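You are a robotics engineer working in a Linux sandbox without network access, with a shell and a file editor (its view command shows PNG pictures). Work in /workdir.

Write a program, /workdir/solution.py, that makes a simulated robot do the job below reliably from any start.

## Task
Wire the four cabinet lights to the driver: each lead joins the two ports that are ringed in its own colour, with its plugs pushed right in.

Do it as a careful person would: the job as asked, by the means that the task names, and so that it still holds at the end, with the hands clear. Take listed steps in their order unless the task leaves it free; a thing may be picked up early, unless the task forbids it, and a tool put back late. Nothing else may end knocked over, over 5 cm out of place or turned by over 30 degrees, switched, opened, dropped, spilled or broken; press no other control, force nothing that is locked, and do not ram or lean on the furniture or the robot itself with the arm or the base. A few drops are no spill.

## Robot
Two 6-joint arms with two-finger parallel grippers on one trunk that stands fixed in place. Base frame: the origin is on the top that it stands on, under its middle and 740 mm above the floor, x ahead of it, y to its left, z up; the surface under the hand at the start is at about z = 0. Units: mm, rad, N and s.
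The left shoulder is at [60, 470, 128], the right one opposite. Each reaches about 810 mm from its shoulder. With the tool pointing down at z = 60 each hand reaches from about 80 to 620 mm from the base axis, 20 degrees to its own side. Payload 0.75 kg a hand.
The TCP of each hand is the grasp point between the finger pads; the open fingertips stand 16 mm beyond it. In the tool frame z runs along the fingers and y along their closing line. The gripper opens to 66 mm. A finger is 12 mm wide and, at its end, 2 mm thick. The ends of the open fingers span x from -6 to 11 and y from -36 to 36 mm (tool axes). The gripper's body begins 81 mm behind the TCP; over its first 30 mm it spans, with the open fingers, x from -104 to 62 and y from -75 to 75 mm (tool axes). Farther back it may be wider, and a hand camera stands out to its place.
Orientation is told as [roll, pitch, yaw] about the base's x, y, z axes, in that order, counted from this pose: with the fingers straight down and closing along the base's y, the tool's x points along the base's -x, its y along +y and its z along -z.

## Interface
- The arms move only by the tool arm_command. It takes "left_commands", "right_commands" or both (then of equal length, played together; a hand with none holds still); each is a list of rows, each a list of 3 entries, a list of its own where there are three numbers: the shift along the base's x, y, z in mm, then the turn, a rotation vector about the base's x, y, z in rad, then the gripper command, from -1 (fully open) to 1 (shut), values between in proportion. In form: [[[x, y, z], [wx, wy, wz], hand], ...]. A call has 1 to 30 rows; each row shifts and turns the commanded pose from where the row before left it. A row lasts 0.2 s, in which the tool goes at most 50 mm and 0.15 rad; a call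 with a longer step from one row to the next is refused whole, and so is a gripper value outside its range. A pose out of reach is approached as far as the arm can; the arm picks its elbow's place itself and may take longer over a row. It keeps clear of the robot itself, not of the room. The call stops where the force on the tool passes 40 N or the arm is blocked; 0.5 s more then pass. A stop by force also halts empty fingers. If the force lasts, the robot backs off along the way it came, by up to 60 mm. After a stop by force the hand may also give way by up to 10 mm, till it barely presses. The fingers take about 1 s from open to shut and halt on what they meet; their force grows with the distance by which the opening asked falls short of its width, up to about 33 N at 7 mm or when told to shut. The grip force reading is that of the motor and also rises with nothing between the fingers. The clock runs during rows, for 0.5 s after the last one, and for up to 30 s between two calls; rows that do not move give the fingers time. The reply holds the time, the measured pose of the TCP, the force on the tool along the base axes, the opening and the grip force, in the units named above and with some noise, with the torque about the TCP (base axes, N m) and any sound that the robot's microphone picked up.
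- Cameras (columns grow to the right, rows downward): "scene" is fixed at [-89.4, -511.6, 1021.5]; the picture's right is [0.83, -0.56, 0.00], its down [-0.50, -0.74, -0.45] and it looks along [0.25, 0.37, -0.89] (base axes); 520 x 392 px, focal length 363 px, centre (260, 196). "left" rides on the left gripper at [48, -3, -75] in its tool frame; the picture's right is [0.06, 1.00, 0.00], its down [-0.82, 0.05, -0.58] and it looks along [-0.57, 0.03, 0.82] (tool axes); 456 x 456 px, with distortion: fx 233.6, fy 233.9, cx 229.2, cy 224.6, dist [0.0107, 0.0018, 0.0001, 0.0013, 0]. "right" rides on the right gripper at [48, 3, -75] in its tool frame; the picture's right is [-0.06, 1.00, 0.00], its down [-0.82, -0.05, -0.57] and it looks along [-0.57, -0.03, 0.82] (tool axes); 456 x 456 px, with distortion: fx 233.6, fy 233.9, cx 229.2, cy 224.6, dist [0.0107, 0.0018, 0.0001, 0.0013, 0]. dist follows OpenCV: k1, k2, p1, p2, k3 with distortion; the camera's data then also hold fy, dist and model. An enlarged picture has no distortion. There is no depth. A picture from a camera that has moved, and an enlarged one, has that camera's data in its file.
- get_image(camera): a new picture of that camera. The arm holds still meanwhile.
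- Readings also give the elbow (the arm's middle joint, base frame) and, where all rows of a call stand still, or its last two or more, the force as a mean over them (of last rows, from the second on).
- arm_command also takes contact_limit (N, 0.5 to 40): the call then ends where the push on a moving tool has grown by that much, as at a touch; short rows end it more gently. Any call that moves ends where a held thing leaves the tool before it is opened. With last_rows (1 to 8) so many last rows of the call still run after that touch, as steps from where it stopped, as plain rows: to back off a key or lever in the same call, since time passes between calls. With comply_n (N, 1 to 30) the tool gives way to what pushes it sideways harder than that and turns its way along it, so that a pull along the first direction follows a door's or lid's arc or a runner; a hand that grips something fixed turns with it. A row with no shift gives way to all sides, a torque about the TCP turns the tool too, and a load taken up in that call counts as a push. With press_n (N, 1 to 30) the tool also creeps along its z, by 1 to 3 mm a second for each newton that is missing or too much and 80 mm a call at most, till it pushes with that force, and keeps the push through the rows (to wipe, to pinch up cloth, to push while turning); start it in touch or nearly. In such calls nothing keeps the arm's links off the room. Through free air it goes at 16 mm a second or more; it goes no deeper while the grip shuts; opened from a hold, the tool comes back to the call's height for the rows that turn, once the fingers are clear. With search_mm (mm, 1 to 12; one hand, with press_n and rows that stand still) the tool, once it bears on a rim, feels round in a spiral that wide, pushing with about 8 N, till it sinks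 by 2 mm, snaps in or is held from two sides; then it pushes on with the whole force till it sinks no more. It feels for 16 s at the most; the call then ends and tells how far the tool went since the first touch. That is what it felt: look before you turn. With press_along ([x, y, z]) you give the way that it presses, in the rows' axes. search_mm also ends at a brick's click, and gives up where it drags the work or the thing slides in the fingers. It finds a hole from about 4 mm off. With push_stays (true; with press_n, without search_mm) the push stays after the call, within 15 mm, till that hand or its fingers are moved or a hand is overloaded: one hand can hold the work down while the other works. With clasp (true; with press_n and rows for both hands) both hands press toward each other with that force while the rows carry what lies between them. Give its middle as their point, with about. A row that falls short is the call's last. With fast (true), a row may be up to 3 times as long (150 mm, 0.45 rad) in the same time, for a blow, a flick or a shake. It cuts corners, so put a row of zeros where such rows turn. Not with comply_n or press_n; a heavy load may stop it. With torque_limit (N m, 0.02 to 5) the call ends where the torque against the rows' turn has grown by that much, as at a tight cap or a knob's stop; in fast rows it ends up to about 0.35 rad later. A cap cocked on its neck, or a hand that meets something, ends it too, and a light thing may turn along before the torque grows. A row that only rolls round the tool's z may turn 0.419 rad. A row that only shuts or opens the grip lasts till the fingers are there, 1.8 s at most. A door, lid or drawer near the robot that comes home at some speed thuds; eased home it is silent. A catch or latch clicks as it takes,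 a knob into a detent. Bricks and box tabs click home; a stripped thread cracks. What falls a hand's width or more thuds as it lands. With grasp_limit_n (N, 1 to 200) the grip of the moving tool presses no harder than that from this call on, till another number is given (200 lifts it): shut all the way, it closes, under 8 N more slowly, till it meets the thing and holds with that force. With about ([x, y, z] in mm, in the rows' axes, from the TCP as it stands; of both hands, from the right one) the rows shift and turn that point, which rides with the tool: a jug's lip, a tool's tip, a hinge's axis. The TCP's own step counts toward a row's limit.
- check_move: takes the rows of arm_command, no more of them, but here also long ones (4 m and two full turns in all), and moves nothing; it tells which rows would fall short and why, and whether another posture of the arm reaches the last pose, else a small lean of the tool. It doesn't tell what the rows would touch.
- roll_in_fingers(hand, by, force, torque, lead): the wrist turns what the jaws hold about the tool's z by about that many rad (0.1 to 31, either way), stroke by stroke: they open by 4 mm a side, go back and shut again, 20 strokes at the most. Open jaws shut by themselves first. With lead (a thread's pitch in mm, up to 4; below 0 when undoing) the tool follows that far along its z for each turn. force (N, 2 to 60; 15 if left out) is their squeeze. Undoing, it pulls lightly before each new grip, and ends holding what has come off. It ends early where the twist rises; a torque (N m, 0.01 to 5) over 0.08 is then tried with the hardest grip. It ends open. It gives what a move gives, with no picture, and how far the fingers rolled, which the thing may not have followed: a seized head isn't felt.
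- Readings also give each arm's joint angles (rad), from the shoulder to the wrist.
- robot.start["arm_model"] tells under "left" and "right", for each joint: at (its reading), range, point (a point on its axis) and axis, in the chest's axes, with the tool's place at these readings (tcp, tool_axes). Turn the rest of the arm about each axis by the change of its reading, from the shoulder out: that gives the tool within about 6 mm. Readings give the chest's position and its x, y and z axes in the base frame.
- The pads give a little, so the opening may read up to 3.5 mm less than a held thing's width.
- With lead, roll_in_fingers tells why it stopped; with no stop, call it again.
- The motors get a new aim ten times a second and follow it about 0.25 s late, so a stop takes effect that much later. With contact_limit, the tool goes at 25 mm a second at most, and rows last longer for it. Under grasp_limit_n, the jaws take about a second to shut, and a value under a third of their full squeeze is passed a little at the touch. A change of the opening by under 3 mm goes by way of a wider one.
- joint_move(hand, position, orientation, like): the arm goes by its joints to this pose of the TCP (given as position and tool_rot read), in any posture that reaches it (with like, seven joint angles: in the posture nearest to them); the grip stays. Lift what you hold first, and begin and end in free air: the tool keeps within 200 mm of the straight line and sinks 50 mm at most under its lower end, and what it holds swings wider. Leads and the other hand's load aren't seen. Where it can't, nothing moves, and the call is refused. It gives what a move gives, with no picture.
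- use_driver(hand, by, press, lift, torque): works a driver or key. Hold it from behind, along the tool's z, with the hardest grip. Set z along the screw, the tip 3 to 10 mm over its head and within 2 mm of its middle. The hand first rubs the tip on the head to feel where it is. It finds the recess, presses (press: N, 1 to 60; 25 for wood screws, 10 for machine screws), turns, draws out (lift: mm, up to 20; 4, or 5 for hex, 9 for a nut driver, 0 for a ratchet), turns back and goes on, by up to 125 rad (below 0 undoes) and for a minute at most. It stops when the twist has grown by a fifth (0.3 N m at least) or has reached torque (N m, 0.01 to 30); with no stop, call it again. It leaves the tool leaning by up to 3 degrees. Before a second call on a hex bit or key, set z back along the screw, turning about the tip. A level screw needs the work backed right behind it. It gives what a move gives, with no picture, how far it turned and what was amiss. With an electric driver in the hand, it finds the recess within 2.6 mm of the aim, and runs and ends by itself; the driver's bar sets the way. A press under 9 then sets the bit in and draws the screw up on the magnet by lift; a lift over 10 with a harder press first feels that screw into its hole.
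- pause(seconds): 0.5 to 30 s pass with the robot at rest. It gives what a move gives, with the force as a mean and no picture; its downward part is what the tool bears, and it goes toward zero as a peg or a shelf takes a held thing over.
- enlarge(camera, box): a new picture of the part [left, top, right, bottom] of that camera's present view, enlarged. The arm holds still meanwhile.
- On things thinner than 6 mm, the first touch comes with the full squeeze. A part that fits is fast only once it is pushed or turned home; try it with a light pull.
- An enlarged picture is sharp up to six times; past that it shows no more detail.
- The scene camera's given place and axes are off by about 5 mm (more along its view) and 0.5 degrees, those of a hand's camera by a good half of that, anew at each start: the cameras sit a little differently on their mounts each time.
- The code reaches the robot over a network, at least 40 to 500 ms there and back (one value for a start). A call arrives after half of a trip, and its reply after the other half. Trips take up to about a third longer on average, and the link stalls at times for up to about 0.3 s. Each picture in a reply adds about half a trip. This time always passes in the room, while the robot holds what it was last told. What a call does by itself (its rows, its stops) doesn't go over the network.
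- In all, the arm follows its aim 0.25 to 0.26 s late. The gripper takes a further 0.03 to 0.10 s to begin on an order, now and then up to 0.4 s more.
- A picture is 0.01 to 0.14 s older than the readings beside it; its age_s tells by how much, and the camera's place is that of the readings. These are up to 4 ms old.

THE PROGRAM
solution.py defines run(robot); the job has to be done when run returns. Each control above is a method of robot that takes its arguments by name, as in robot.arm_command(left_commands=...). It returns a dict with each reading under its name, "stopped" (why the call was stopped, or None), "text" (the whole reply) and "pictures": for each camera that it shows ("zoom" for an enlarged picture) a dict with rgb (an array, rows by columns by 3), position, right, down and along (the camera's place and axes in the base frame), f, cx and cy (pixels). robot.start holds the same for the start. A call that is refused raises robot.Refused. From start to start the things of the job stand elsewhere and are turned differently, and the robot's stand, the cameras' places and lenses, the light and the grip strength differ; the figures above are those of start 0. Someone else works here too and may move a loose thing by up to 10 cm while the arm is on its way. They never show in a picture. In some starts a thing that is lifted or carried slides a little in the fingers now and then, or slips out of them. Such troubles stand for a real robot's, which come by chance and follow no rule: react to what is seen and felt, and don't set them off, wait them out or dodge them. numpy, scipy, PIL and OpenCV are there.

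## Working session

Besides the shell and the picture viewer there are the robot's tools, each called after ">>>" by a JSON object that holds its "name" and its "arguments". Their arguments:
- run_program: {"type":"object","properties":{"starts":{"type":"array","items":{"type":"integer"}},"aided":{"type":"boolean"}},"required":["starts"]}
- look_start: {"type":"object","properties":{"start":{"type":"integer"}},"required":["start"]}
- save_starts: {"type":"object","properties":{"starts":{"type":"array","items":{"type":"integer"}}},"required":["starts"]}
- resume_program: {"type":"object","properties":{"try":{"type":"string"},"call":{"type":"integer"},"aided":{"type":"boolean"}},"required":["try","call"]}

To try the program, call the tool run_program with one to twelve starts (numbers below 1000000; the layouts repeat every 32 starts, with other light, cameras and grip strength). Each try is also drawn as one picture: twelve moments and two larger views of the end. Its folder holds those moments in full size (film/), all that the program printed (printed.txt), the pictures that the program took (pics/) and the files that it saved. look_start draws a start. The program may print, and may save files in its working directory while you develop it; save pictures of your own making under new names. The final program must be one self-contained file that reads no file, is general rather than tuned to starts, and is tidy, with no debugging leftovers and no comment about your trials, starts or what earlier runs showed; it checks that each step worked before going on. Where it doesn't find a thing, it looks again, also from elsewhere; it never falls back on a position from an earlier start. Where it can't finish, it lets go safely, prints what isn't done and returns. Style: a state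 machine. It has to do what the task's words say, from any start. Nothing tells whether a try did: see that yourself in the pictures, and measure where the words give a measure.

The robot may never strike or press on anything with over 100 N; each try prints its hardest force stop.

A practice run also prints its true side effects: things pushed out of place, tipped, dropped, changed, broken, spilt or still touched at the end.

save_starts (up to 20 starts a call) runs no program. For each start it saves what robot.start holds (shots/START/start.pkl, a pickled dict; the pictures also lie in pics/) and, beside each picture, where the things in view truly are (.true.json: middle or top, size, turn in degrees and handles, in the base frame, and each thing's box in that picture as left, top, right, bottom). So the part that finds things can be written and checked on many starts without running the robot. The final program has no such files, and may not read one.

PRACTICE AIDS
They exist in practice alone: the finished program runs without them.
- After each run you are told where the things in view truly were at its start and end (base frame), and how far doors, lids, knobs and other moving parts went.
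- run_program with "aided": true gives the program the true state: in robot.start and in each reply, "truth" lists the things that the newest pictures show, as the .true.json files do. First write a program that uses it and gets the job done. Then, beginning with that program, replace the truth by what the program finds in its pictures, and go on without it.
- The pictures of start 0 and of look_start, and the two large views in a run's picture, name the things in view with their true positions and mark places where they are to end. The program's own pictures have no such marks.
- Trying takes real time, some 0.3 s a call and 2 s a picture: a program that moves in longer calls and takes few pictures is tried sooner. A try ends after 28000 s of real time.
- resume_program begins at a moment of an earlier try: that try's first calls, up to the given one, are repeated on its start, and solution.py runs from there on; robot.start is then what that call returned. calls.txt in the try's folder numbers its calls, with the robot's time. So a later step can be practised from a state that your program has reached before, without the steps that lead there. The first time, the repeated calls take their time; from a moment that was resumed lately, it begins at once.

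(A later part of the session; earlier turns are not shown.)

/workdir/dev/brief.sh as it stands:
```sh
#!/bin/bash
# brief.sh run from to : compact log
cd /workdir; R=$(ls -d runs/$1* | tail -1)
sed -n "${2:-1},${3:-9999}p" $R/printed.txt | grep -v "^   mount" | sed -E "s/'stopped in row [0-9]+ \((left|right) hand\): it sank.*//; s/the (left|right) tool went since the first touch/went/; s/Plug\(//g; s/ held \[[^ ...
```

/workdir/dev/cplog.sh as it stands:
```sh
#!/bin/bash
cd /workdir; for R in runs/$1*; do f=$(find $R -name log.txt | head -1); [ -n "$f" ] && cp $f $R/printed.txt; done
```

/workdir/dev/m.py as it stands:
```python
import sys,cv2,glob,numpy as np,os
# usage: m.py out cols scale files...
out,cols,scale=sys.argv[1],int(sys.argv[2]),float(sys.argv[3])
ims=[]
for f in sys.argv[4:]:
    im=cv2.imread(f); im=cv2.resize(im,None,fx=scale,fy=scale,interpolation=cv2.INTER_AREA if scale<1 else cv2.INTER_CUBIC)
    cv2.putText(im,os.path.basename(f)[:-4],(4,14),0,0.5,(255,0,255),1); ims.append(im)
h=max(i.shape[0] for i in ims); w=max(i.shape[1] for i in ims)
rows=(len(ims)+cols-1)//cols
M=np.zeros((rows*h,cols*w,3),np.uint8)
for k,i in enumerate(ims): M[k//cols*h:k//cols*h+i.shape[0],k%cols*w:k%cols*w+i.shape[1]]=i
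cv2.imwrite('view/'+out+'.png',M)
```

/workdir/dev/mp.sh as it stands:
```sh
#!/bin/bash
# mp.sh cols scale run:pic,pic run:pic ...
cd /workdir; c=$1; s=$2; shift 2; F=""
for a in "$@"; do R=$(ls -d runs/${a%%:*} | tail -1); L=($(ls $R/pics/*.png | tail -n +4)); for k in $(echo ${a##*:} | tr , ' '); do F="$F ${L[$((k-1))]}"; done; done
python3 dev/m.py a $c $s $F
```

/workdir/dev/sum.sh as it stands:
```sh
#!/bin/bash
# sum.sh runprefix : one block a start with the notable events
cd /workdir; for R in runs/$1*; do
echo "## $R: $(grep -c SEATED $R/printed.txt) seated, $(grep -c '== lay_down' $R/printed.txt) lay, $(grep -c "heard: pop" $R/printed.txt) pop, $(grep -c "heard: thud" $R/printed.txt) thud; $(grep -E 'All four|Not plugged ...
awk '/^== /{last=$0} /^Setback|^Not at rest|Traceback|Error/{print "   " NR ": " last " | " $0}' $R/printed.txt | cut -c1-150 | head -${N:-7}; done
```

>>> {"name": "run_program", "arguments": {"starts": [22,23,24,25,26,27,28,29,30,31,38,39]}}

```text
start 22: the program ran to its end; ended at 931 s after 734 calls; force stops 0; side effects: none; picture: runs/028_start22/film.png
truly, at the start (base frame, mm): red light lead middle [480.0, 513.0, 3.0]; red barrel plug middle [438.0, 418.0, 7.0], turned -136.0 degrees; yellow light lead middle [386.0, 493.0, 3.0]; yellow barrel plug middle [337.0, 403.0, 7.0], turned -27.0 degrees; yellow barrel plug middle [377.0, 391.0, 7.0], turned 176.0 degrees; green light lead middle [444.0, -551.0, 3.0]; green barrel plug middle [381.0, -470.0, 7.0], turned -143.0 degrees; green barrel plug middle [418.0, -451.0, 7.0], turned -1.0 degrees; blue light lead middle [247.0, -527.0, 3.0]; blue barrel plug middle [288.0, -433.0, 7.0], turned -79.0 degrees; blue barrel plug middle [322.0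, -457.0, 7.0], turned -48.0 degrees; cabinet light panel middle [305.0, -21.0, 21.0], turned -91.0 degrees
truly, at the end (base frame, mm): red light lead middle [315.0, 31.0, 73.0]; red barrel plug middle [325.0, 129.0, 46.0], turned -176.0 degrees; red barrel plug middle [251.0, 5.0, 55.0], turned -84.0 degrees; yellow light lead middle [335.0, 54.0, 63.0]; yellow barrel plug middle [251.0, 55.0, 54.0], turned -108.0 degrees; yellow barrel plug middle [324.0, 29.0, 46.0], turned -63.0 degrees; green light lead middle [319.0, -97.0, 59.0]; green barrel plug middle [323.0, -71.0, 47.0], turned -69.0 degrees; green barrel plug middle [249.0, -95.0, 54.0], turned 6.0 degrees; blue light lead middle [305.0, -97.0, 62.0]; blue barrel plug middle [321.0, -172.0, 47.0], turned -32.0 degrees; blue barrel plug middle [250.0, -45.0, 55.0], turned -98.0 degrees; folded green work t-shirt middle [242.0, 768.0, 29.0], turned -89.0 degrees; cabinet light panel middle [304.0, -21.0, 21.0], turned -91.0 degrees; folded green work t-shirt middle [249.0, 771.0, 9.0], turned -91.0 degrees
All four lights are wired.

start 23: the program ran to its end; ended at 823 s after 548 calls; force stops 0; side effects: none; picture: runs/028_start23/film.png
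truly, at the start (base frame, mm): red light lead middle [314.0, 600.0, 4.0]; red barrel plug middle [334.0, 498.0, 6.0], turned -159.0 degrees; red barrel plug middle [372.0, 516.0, 6.0], turned -156.0 degrees; yellow light lead middle [284.0, 567.0, 3.0]; yellow barrel plug middle [246.0, 474.0, 7.0], turned -13.0 degrees; yellow barrel plug middle [289.0, 461.0, 7.0], turned -60.0 degrees; green light lead middle [443.0, -469.0, 3.0]; green barrel plug middle [415.0, -370.0, 7.0], turned -166.0 degrees; green barrel plug middle [457.0, -367.0, 7.0], turned -23.0 degrees; blue light lead middle [322.0, -463.0, 3.0]; blue barrel plug middle [287.0, -366.0, 7.0], turned -36.0 degrees; blue barrel plug middle [329.0, -360.0, 7.0], turned -5.0 degrees; cabinet light panel middle [244.0, 57.0, 21.0], turned -103.0 degrees
truly, at the end (base frame, mm): red light lead middle [277.0, 108.0, 75.0]; red barrel plug middle [298.0, 200.0, 47.0], turned -167.0 degrees; red barrel plug middle [198.0, 94.0, 55.0], turned -85.0 degrees; yellow light lead middle [284.0, 96.0, 74.0]; yellow barrel plug middle [209.0, 142.0, 54.0], turned -93.0 degrees; yellow barrel plug middle [275.0, 101.0, 46.0], turned -136.0 degrees; green light lead middle [224.0, 40.0, 124.0]; green barrel plug middle [175.0, -4.0, 54.0], turned -68.0 degrees; green barrel plug middle [252.0, 4.0, 46.0], turned -57.0 degrees; blue light lead middle [219.0, -22.0, 67.0]; blue barrel plug middle [186.0, 45.0, 55.0], turned -69.0 degrees; blue barrel plug middle [229.0, -93.0, 46.0], turned -100.0 degrees; cabinet light panel middle [245.0, 57.0, 21.0], turned -103.0 degrees
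All four lights are wired.

start 24: the program ran to its end; ended at 644 s after 520 calls; force stops 0; side effects: none; picture: runs/028_start24/film.png
truly, at the start (base frame, mm): red light lead middle [353.0, 563.0, 3.0]; red barrel plug middle [386.0, 465.0, 7.0], turned -93.0 degrees; red barrel plug middle [422.0, 487.0, 7.0], turned -138.0 degrees; yellow light lead middle [248.0, 581.0, 3.0]; yellow barrel plug middle [235.0, 479.0, 7.0], turned -6.0 degrees; yellow barrel plug middle [277.0, 482.0, 7.0], turned -163.0 degrees; green light lead middle [391.0, -495.0, 3.0]; green barrel plug middle [321.0, -420.0, 7.0], turned -139.0 degrees; green barrel plug middle [357.0, -398.0, 7.0], turned 4.0 degrees; blue light lead middle [260.0, -492.0, 3.0]; blue barrel plug middle [239.0, -392.0, 7.0], turned -44.0 degrees; blue barrel plug middle [281.0, -391.0, 7.0], turned -12.0 degrees; cabinet light panel middle [271.0, 75.0, 21.0], turned -87.0 degrees
truly, at the end (base frame, mm): red light lead middle [290.0, 132.0, 85.0]; red barrel plug middle [282.0, 226.0, 47.0], turned -149.0 degrees; red barrel plug middle [216.0, 97.0, 55.0], turned -86.0 degrees; yellow light lead middle [303.0, 133.0, 82.0]; yellow barrel plug middle [213.0, 147.0, 54.0], turned -60.0 degrees; yellow barrel plug middle [287.0, 126.0, 47.0], turned -114.0 degrees; green light lead middle [262.0, 11.0, 63.0]; green barrel plug middle [293.0, 26.0, 47.0], turned -52.0 degrees; green barrel plug middle [220.0, -3.0, 55.0], turned 45.0 degrees; blue light lead middle [270.0, -1.0, 74.0]; blue barrel plug middle [298.0, -74.0, 46.0], turned 3.0 degrees; blue barrel plug middle [218.0, 47.0, 55.0], turned -79.0 degrees; cabinet light panel middle [271.0, 75.0, 21.0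], turned -87.0 degrees
All four lights are wired.

start 25: the program ran to its end; ended at 848 s after 626 calls; force stops 0; side effects: none; picture: runs/028_start25/film.png
truly, at the start (base frame, mm): red light lead middle [437.0, 480.0, 3.0]; red barrel plug middle [442.0, 377.0, 7.0], turned -109.0 degrees; red barrel plug middle [482.0, 388.0, 7.0], turned -154.0 degrees; yellow light lead middle [275.0, 601.0, 3.0]; yellow barrel plug middle [213.0, 519.0, 7.0], turned -35.0 degrees; yellow barrel plug middle [251.0, 501.0, 7.0], turned 168.0 degrees; green light lead middle [470.0, -462.0, 3.0]; blue light lead middle [307.0, -446.0, 3.0]; blue barrel plug middle [291.0, -344.0, 7.0], turned -47.0 degrees; blue barrel plug middle [333.0, -346.0, 7.0], turned -15.0 degrees; cabinet light panel middle [265.0, -11.0, 21.0], turned -95.0 degrees
truly, at the end (base frame, mm): red light lead middle [230.0, 99.0, 75.0]; red barrel plug middle [209.0, 27.0, 54.0], turned -95.0 degrees; red barrel plug middle [294.0, 145.0, 46.0], turned -129.0 degrees; yellow light lead middle [249.0, 66.0, 77.0]; yellow barrel plug middle [285.0, 45.0, 46.0], turned -132.0 degrees; yellow barrel plug middle [214.0, 76.0, 54.0], turned 161.0 degrees; green light lead middle [284.0, -71.0, 123.0]; green barrel plug middle [275.0, -55.0, 47.0], turned -66.0 degrees; green barrel plug middle [200.0, -73.0, 54.0], turned 45.0 degrees; blue light lead middle [248.0, -79.0, 66.0]; blue barrel plug middle [266.0, -154.0, 47.0], turned 10.0 degrees; blue barrel plug middle [205.0, -23.0, 55.0], turned -76.0 degrees
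All four lights are wired.

start 26: the program ran to its end; ended at 1015 s after 682 calls; force stops 0; side effects: none; picture: runs/028_start26/film.png
truly, at the start (base frame, mm): red light lead middle [447.0, 520.0, 3.0]; red barrel plug middle [470.0, 420.0, 7.0], turned -99.0 degrees; red barrel plug middle [508.0, 438.0, 7.0], turned -144.0 degrees; yellow light lead middle [303.0, 497.0, 3.0]; yellow barrel plug middle [267.0, 400.0, 7.0], turned -19.0 degrees; yellow barrel plug middle [309.0, 394.0, 7.0], turned -176.0 degrees; green light lead middle [342.0, -507.0, 3.0]; green barrel plug middle [368.0, -405.0, 7.0], turned -58.0 degrees; green barrel plug middle [403.0, -428.0, 7.0], turned -69.0 degrees; blue light lead middle [262.0, -552.0, 3.0]; cabinet light panel middle [307.0, -58.0, 21.0], turned -81.0 degrees
truly, at the end (base frame, mm): red light lead middle [259.0, 27.0, 76.0]; red barrel plug middle [250.0, -41.0, 56.0], turned -104.0 degrees; red barrel plug middle [302.0, 93.0, 46.0], turned -110.0 degrees; yellow light lead middle [302.0, -9.0, 78.0]; yellow barrel plug middle [241.0, 8.0, 56.0], turned -158.0 degrees; yellow barrel plug middle [318.0, -5.0, 46.0], turned -120.0 degrees; green light lead middle [306.0, -68.0, 84.0]; green barrel plug middle [265.0, -140.0, 54.0], turned 67.0 degrees; green barrel plug middle [333.0, -104.0, 47.0], turned -171.0 degrees; blue light lead middle [325.0, -104.0, 78.0]; blue barrel plug middle [349.0, -203.0, 47.0], turned 1.0 degrees; blue barrel plug middle [257.0, -90.0, 54.0], turned -84.0 degrees; cabinet light panel middle [307.0, -57.0, 21.0], turned -81.0 degrees; folded green work t-shirt middle [241.0, 768.0, 29.0], turned -89.0 degrees
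All four lights are wired.

start 27: the program ran to its end; ended at 643 s after 494 calls; force stops 0; side effects: none; picture: runs/028_start27/film.png
truly, at the start (base frame, mm): red light lead middle [501.0, 419.0, 3.0]; red barrel plug middle [445.0, 333.0, 7.0], turned -145.0 degrees; red barrel plug middle [484.0, 318.0, 7.0], turned 170.0 degrees; yellow light lead middle [345.0, 533.0, 3.0]; yellow barrel plug middle [286.0, 448.0, 7.0], turned -34.0 degrees; yellow barrel plug middle [325.0, 432.0, 7.0], turned 170.0 degrees; green light lead middle [379.0, -492.0, 3.0]; green barrel plug middle [358.0, -392.0, 7.0], turned -170.0 degrees; green barrel plug middle [400.0, -392.0, 7.0], turned -26.0 degrees; blue light lead middle [295.0, -460.0, 3.0]; blue barrel plug middle [256.0, -365.0, 7.0], turned -28.0 degrees; blue barrel plug middle [297.0, -357.0, 7.0], turned -2.0 degrees; cabinet light panel middle [267.0, 43.0, 21.0], turned -104.0 degrees
truly, at the end (base frame, mm): red light lead middle [301.0, 90.0, 79.0]; red barrel plug middle [320.0, 184.0, 46.0], turned -164.0 degrees; red barrel plug middle [221.0, 79.0, 55.0], turned -96.0 degrees; yellow light lead middle [309.0, 86.0, 79.0]; yellow barrel plug middle [232.0, 128.0, 54.0], turned -81.0 degrees; yellow barrel plug middle [297.0, 87.0, 46.0], turned -131.0 degrees; green light lead middle [249.0, 26.0, 122.0]; green barrel plug middle [197.0, -17.0, 54.0], turned -78.0 degrees; green barrel plug middle [273.0, -11.0, 47.0], turned -72.0 degrees; blue light lead middle [245.0, -31.0, 66.0]; blue barrel plug middle [250.0, -108.0, 46.0], turned -37.0 degrees; blue barrel plug middle [208.0, 31.0, 55.0], turned -68.0 degrees; cabinet light panel middle [267.0, 43.0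, 21.0], turned -104.0 degrees
All four lights are wired.

start 28: the program ran to its end; ended at 609 s after 514 calls; force stops 0; side effects: none; picture: runs/028_start28/film.png
truly, at the start (base frame, mm): red light lead middle [431.0, 538.0, 3.0]; red barrel plug middle [372.0, 454.0, 7.0], turned -147.0 degrees; red barrel plug middle [410.0, 437.0, 7.0], turned 169.0 degrees; yellow light lead middle [342.0, 509.0, 3.0]; yellow barrel plug middle [282.0, 425.0, 7.0], turned -34.0 degrees; yellow barrel plug middle [320.0, 408.0, 7.0], turned 169.0 degrees; green light lead middle [496.0, -494.0, 3.0]; green barrel plug middle [442.0, -407.0, 7.0], turned -150.0 degrees; green barrel plug middle [482.0, -392.0, 7.0], turned -7.0 degrees; blue light lead middle [252.0, -540.0, 3.0]; blue barrel plug middle [265.0, -438.0, 7.0], turned -63.0 degrees; blue barrel plug middle [305.0, -452.0, 7.0], turned -32.0 degrees; cabinet light panel middle [297.0, 21.0, 21.0], turned -104.0 degrees
truly, at the end (base frame, mm): red light lead middle [297.0, 127.0, 63.0]; red barrel plug middle [251.0, 58.0, 54.0], turned -84.0 degrees; red barrel plug middle [353.0, 161.0, 46.0], turned -127.0 degrees; yellow light lead middle [346.0, 83.0, 67.0]; yellow barrel plug middle [264.0, 106.0, 54.0], turned -35.0 degrees; yellow barrel plug middle [328.0, 64.0, 46.0], turned -126.0 degrees; green light lead middle [279.0, 13.0, 102.0]; green barrel plug middle [227.0, -39.0, 54.0], turned -110.0 degrees; green barrel plug middle [304.0, -33.0, 47.0], turned -52.0 degrees; blue light lead middle [301.0, -33.0, 74.0]; blue barrel plug middle [279.0, -130.0, 47.0], turned -33.0 degrees; blue barrel plug middle [239.0, 9.0, 54.0], turned -73.0 degrees; folded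 green work t-shirt middle [242.0, 768.0, 29.0], turned -89.0 degrees; cabinet light panel middle [297.0, 20.0, 21.0], turned -104.0 degrees
All four lights are wired.

start 29: the program ran to its end; ended at 970 s after 669 calls; force stops 0; side effects: none; picture: runs/028_start29/film.png
truly, at the start (base frame, mm): red light lead middle [324.0, 564.0, 3.0]; red barrel plug middle [315.0, 461.0, 7.0], turned -119.0 degrees; red barrel plug middle [357.0, 466.0, 7.0], turned -161.0 degrees; yellow light lead middle [251.0, 609.0, 3.0]; yellow barrel plug middle [239.0, 508.0, 7.0], turned -3.0 degrees; yellow barrel plug middle [281.0, 512.0, 7.0], turned -165.0 degrees; green light lead middle [330.0, -454.0, 3.0]; green barrel plug middle [360.0, -353.0, 7.0], turned 164.0 degrees; green barrel plug middle [395.0, -377.0, 7.0], turned -33.0 degrees; blue light lead middle [287.0, -466.0, 4.0]; blue barrel plug middle [299.0, -362.0, 6.0], turned -179.0 degrees; cabinet light panel middle [302.0, 56.0, 21.0], turned -76.0 degrees
truly, at the end (base frame, mm): red light lead middle [268.0, 137.0, 63.0]; red barrel plug middle [241.0, 63.0, 54.0], turned -102.0 degrees; yellow light lead middle [316.0, 109.0, 68.0]; yellow barrel plug middle [229.0, 112.0, 54.0], turned -35.0 degrees; yellow barrel plug middle [306.0, 104.0, 47.0], turned -111.0 degrees; green light lead middle [345.0, -22.0, 59.0]; green barrel plug middle [264.0, -34.0, 54.0], turned -72.0 degrees; green barrel plug middle [329.0, 7.0, 47.0], turned -108.0 degrees; blue light lead middle [310.0, -21.0, 61.0]; blue barrel plug middle [252.0, 15.0, 55.0], turned -84.0 degrees; blue barrel plug middle [352.0, -91.0, 47.0], turned 134.0 degrees; cabinet light panel middle [299.0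, 51.0, 21.0], turned -77.0 degrees
All four lights are wired.

start 30: the program ran to its end; ended at 696 s after 550 calls; force stops 0; side effects: none; picture: runs/028_start30/film.png
truly, at the start (base frame, mm): red light lead middle [456.0, 559.0, 3.0]; red barrel plug middle [396.0, 475.0, 7.0], turned -147.0 degrees; red barrel plug middle [435.0, 459.0, 7.0], turned 168.0 degrees; yellow light lead middle [296.0, 581.0, 3.0]; yellow barrel plug middle [291.0, 478.0, 7.0], turned -1.0 degrees; yellow barrel plug middle [333.0, 485.0, 7.0], turned -158.0 degrees; green light lead middle [467.0, -397.0, 3.0]; green barrel plug middle [442.0, -297.0, 7.0], turned -168.0 degrees; blue light lead middle [286.0, -478.0, 3.0]; cabinet light panel middle [245.0, 102.0, 21.0], turned -102.0 degrees
truly, at the end (base frame, mm): red light lead middle [278.0, 151.0, 86.0]; red barrel plug middle [296.0, 245.0, 47.0], turned -176.0 degrees; red barrel plug middle [198.0, 137.0, 54.0], turned -107.0 degrees; yellow light lead middle [287.0, 143.0, 83.0]; yellow barrel plug middle [208.0, 186.0, 54.0], turned -61.0 degrees; yellow barrel plug middle [274.0, 147.0, 47.0], turned -131.0 degrees; green light lead middle [219.0, 96.0, 106.0]; green barrel plug middle [176.0, 40.0, 54.0], turned -56.0 degrees; green barrel plug middle [253.0, 49.0, 46.0], turned -58.0 degrees; blue light lead middle [239.0, 50.0, 86.0]; blue barrel plug middle [232.0, -49.0, 46.0], turned 63.0 degrees; blue barrel plug middle [187.0, 89.0, 54.0], turned -82.0 degrees; cabinet light panel middle [245.0, 102.0, 21.0], turned -102.0 degrees
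All four lights are wired.

start 31: the program ran to its end; ended at 684 s after 603 calls; force stops 0; side effects: none; picture: runs/028_start31/film.png
truly, at the start (base frame, mm): red light lead middle [396.0, 551.0, 3.0]; red barrel plug middle [392.0, 448.0, 7.0], turned -155.0 degrees; red barrel plug middle [433.0, 455.0, 7.0], turned -164.0 degrees; yellow light lead middle [326.0, 528.0, 3.0]; yellow barrel plug middle [303.0, 426.0, 7.0], turned -9.0 degrees; yellow barrel plug middle [344.0, 429.0, 7.0], turned -175.0 degrees; green light lead middle [428.0, -559.0, 3.0]; green barrel plug middle [387.0, -464.0, 7.0], turned -157.0 degrees; blue light lead middle [287.0, -507.0, 3.0]; blue barrel plug middle [274.0, -405.0, 7.0], turned -48.0 degrees; blue barrel plug middle [316.0, -409.0, 7.0], turned -17.0 degrees; cabinet light panel middle [335.0, -52.0, 21.0], turned -74.0 degrees
truly, at the end (base frame, mm): red light lead middle [294.0, 24.0, 63.0]; red barrel plug middle [278.0, -46.0, 55.0], turned -95.0 degrees; red barrel plug middle [314.0, 95.0, 46.0], turned -100.0 degrees; yellow light lead middle [350.0, -5.0, 69.0]; yellow barrel plug middle [264.0, 3.0, 54.0], turned -46.0 degrees; yellow barrel plug middle [341.0, -1.0, 46.0], turned -125.0 degrees; green light lead middle [335.0, -115.0, 81.0]; green barrel plug middle [370.0, -97.0, 46.0], turned -46.0 degrees; green barrel plug middle [306.0, -141.0, 54.0], turned 18.0 degrees; blue light lead middle [381.0, -107.0, 88.0]; blue barrel plug middle [397.0, -194.0, 47.0], turned -21.0 degrees; blue barrel plug middle [292.0, -93.0, 55.0], turned -101.0 degrees; cabinet light panel middle [337.0, -54.0, 21.0], turned -74.0 degrees; folded green work t-shirt middle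 [242.0, 768.0, 29.0], turned -89.0 degrees
All four lights are wired.

start 38: the program ran to its end; ended at 754 s after 504 calls; force stops 0; side effects: none; picture: runs/028_start38/film.png
truly, at the start (base frame, mm): red light lead middle [410.0, 591.0, 3.0]; red barrel plug middle [365.0, 499.0, 7.0], turned -143.0 degrees; red barrel plug middle [405.0, 488.0, 7.0], turned 177.0 degrees; yellow light lead middle [301.0, 535.0, 3.0]; yellow barrel plug middle [258.0, 442.0, 7.0], turned -24.0 degrees; yellow barrel plug middle [298.0, 432.0, 7.0], turned 180.0 degrees; green light lead middle [286.0, -442.0, 5.0]; green barrel plug middle [326.0, -346.0, 6.0], turned 150.0 degrees; green barrel plug middle [361.0, -372.0, 7.0], turned 149.0 degrees; blue light lead middle [263.0, -470.0, 3.0]; blue barrel plug middle [224.0, -375.0, 7.0], turned 0.0 degrees; cabinet light panel middle [308.0, 63.0, 21.0], turned -109.0 degrees
truly, at the end (base frame, mm): red light lead middle [325.0, 160.0, 65.0]; red barrel plug middle [265.0, 105.0, 54.0], turned -91.0 degrees; red barrel plug middle [375.0, 200.0, 47.0], turned -98.0 degrees; yellow light lead middle [335.0, 141.0, 60.0]; yellow barrel plug middle [342.0, 105.0, 47.0], turned -143.0 degrees; yellow barrel plug middle [281.0, 152.0, 54.0], turned 141.0 degrees; green light lead middle [262.0, 65.0, 77.0]; green barrel plug middle [233.0, 10.0, 54.0], turned 11.0 degrees; green barrel plug middle [310.0, 11.0, 47.0], turned -79.0 degrees; blue light lead middle [308.0, 4.0, 64.0]; blue barrel plug middle [278.0, -84.0, 46.0], turned -46.0 degrees; blue barrel plug middle [249.0, 57.0, 55.0], turned -78.0 degrees; cabinet light panel middle [308.0, 64.0, 21.0], turned -109.0 degrees
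All four lights are wired.

start 39: the program ran to its end; ended at 725 s after 545 calls; force stops 1, the hardest at 40 N; side effects: none; picture: runs/028_start39/film.png
truly, at the start (base frame, mm): red light lead middle [506.0, 511.0, 3.0]; red barrel plug middle [438.0, 433.0, 7.0], turned -153.0 degrees; yellow light lead middle [340.0, 495.0, 3.0]; yellow barrel plug middle [317.0, 394.0, 7.0], turned -12.0 degrees; yellow barrel plug middle [359.0, 393.0, 7.0], turned -169.0 degrees; green light lead middle [444.0, -511.0, 3.0]; green barrel plug middle [423.0, -410.0, 7.0], turned -170.0 degrees; green barrel plug middle [465.0, -410.0, 7.0], turned -27.0 degrees; blue light lead middle [311.0, -540.0, 3.0]; blue barrel plug middle [291.0, -439.0, 7.0], turned -45.0 degrees; blue barrel plug middle [333.0, -439.0, 7.0], turned -13.0 degrees; cabinet light panel middle [334.0, 26.0, 21.0], turned -92.0 degrees
truly, at the end (base frame, mm): red light lead middle [326.0, 118.0, 63.0]; red barrel plug middle [282.0, 52.0, 55.0], turned -95.0 degrees; red barrel plug middle [360.0, 175.0, 47.0], turned -104.0 degrees; yellow light lead middle [350.0, 103.0, 58.0]; yellow barrel plug middle [356.0, 74.0, 46.0], turned -137.0 degrees; yellow barrel plug middle [283.0, 102.0, 54.0], turned 161.0 degrees; green light lead middle [364.0, -60.0, 106.0]; green barrel plug middle [352.0, -25.0, 46.0], turned -65.0 degrees; green barrel plug middle [278.0, -47.0, 54.0], turned 52.0 degrees; blue light lead middle [349.0, -28.0, 105.0]; blue barrel plug middle [348.0, -126.0, 47.0], turned 18.0 degrees; blue barrel plug middle [280.0, 3.0, 54.0], turned -67.0 degrees; folded green work t-shirt middle [241.0, 768.0, 29.0], turned -89.0 degrees; cabinet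 light panel middle [335.0, 25.0, 21.0], turned -92.0 degrees; folded green work t-shirt middle [248.0, 771.0, 9.0], turned -91.0 degrees
All four lights are wired.
```

```bash
cd /workdir; dev/cplog.sh 028; N=9 dev/sum.sh 028; grep -nE "== (release|regrip|revisit|inspect|finish)|examine" runs/028_start26/printed.txt | cut -c1-80
```

```text
## runs/028_start22: 8 seated, 1 lay, 0 pop, 0 thud; All four lights are wired.
   94: == push t143 pic33 left yellow 5 | Setback: the yellow plug didn't snap in
   119: == insert t182 pic40 left yellow 5 | Setback: the yellow plug didn't find its hole
   143: == insert t248 pic59 left yellow 5 | Setback: the yellow plug didn't find its hole
## runs/028_start23: 8 seated, 0 lay, 0 pop, 0 thud; All four lights are wired.
## runs/028_start24: 8 seated, 0 lay, 0 pop, 0 thud; All four lights are wired.
## runs/028_start25: 9 seated, 0 lay, 0 pop, 0 thud; All four lights are wired.
   324: == push t642 pic139 left yellow 0 | Setback: the yellow plug didn't snap in
## runs/028_start26: 9 seated, 1 lay, 0 pop, 0 thud; All four lights are wired.
   108: == push t212 pic47 left yellow 5 | Setback: the yellow plug didn't snap in
## runs/028_start27: 8 seated, 0 lay, 0 pop, 0 thud; All four lights are wired.
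## runs/028_start28: 8 seated, 0 lay, 0 pop, 0 thud; All four lights are wired.
## runs/028_start29: 9 seated, 0 lay, 0 pop, 0 thud; All four lights are wired.
   199: == push t397 pic78 right green 6 | Setback: the green plug didn't snap in
   210: == align t428 pic80 right green 6 | Setback: something keeps the hand from the green port
## runs/028_start30: 8 seated, 0 lay, 0 pop, 0 thud; All four lights are wired.
   226: == approach t419 pic100 right blue 7 | Setback: no grip on the blue plug is within reach
## runs/028_start31: 8 seated, 0 lay, 0 pop, 0 thud; All four lights are wired.
## runs/028_start38: 8 seated, 0 lay, 0 pop, 0 thud; All four lights are wired.
## runs/028_start39: 8 seated, 0 lay, 0 pop, 0 thud; All four lights are wired.
50:== release t104 pic19 left red 1
52:    examine 1 pic20 q0.56 0.17 
147:== release t321 pic62 left yellow 5
149:    examine 5 pic63 q0.54 0.00 
193:== release t424 pic84 right blue 2
195:    examine 2 pic85 q0.56 0.00 
236:== release t510 pic104 right green 6
238:    examine 6 pic105 q0.44 0.04 
272:== release t580 pic118 right green 3
274:    examine 3 pic119 q0.56 0.02 
313:== release t660 pic134 right blue 7
315:    examine 7 pic135 q0.39 0.14 
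318:    examine 5 pic137 q0.48 0.00 
359:== release t758 pic152 left yellow 0
361:    examine 0 pic153 q0.43 0.83 
362:== regrip t763 pic153 left yellow 0
363:    examine 0 pic154 q0.41 0.60 
364:    examine 0 pic155 q0.50 0.43 
365:    examine 0 pic156 q0.50 0.73 
366:    examine 0 pic157 q0.46 0.97 
378:== release t786 pic157 left yellow 0
380:    examine 0 pic158 q0.50 0.09 
425:== release t885 pic176 left red 4
427:    examine 4 pic177 q0.48 0.00 
431:== inspect t899 pic178 left red 4
432:    examine 0 pic180 q0.43 None 
433:    examine 1 pic181 q0.56 0.16 
434:    examine 4 pic182 q0.54 None 
435:    examine 5 pic183 q0.48 0.00 
436:    examine 0 pic185 q0.44 None 
437:    examine 4 pic186 q0.54 None 
438:    examine 0 pic188 q0.39 None 
439:    examine 4 pic189 q0.56 0.00 
440:    examine 0 pic191 None None 
441:    examine 2 pic193 q0.54 None 
442:    examine 3 pic194 None None 
443:    examine 6 pic195 q0.37 None 
444:    examine 7 pic196 q0.56 0.00 
445:    examine 2 pic198 None None 
446:    examine 3 pic199 q0.44 0.00 
447:    examine 6 pic200 q0.50 None 
448:    examine 2 pic202 q0.44 None 
449:    examine 6 pic203 q0.52 None 
450:    examine 2 pic205 q0.56 None 
451:    examine 6 pic206 q0.41 None 
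452:    examine 0 pic208 q0.44 None 
453:    examine 0 pic210 q0.43 None 
454:    examine 0 pic212 None None 
455:    examine 0 pic214 None None 
456:    examine 2 pic216 None None 
457:    examine 6 pic217 None None 
458:    examine 2 pic219 q0.43 0.00 
459:    examine 6 pic220 None None 
460:    examine 6 pic222 q0.44 None 
461:    examine 6 pic224 q0.56 None 
462:== finish t1006 pic224 right red 4
```

```bash
cd /workdir; dev/mp.sh 4 1 028_start26:20,153,158,180,181,185,188,191,208,210,212,214; dev/brief.sh 028_start26 36 53;  dev/brief.sh 028_start26 344 381
```

```text
 push [259 -32 77] F 9 q5 0.80
 push [259 -34 74] F 8 q5 0.80
 push [259 -35 74] F 12 q5 0.80
 push [259 -35 74] F 14 q5 0.80
 push [259 -35 74 ] F 15 q5 0.80
 push [258 -35 73] F 17 q5 0.79
 push [258 -36 73] F 16 q5 0.79
 push [259 -36 73] F 19 q5 0.79
 l t100 n1 [259 -35 71] F [-6 6 19] gap 11 q5 0.79 ['heard: snap']
 push [259 -35 71] F 19 q5 0.79
 push [259 -35 71] F 20 q5 0.79
 push [259 -35 71] F 25 q5 0.79
 relax [259 -35 71] F 3.1
 SEATED red off along -2 across -0 h -10.2
== release t104 pic19 left red 1
 opened [259 -34 69] F 0 24.4
 examine 1 pic20 q0.56 0.17 
== survey t111 pic20 left red 1
== insert t741 pic150 left yellow 0
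 port [259 24 45] q0.52 off along -1 across -0 h -1 az 160 ang 33 ahead 5 q0.62
 port [259 24 45] q0.54 off along -1 across -0 h -3 az 160 ang 33 ahead 5 q0.62
== push t747 pic152 left yellow 0
 push [253 25 70] F 8 q5 0.90
 push [253 25 69] F 11 q5 0.90
 push [253 25 68] F 13 q5 0.90
 push [253 25 67] F 14 q5 0.90
 push [253 25 67] F 15 q5 0.90
 push [253 25 67 ] F 17 q5 0.89
 push [253 25 66] F 18 q5 0.89
 l t757 n1 [254 25 66] F [-6 11 24] gap 11 q5 0.89 ['heard: snap']
 push [254 25 66] F 24 q5 0.89
 relax [254 25 66] F 6.1
 SEATED yellow off along -2 across 0 h -8.9
== release t758 pic152 left yellow 0
 opened [253 26 62] F 2 23.8
 examine 0 pic153 q0.43 0.83 
== regrip t763 pic153 left yellow 0
 examine 0 pic154 q0.41 0.60 
 examine 0 pic155 q0.50 0.43 
 examine 0 pic156 q0.50 0.73 
 examine 0 pic157 q0.46 0.97 
 push [251 25 69] F 7 q5 0.86
 push [251 25 69] F 11 q5 0.86
 push [252 25 69] F 14 q5 0.86
 push [252 25 68] F 12 q5 0.86
 push [252 25 67] F 15 q5 0.86
 push [252 25 67] F 18 q5 0.86
 push [252 25 67] F 20 q5 0.86
 push [252 25 67 ] F 20 q5 0.86
 push [252 25 67 ] F 24 q5 0.86
 relax [252 25 67 ] F -0.3
 SEATED yellow off along -1 across 0 h -7.7
== release t786 pic157 left yellow 0
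 opened [252 25 67] F 0 23.5
 examine 0 pic158 q0.50 0.09 
== survey t793 pic158 left yellow 0
```

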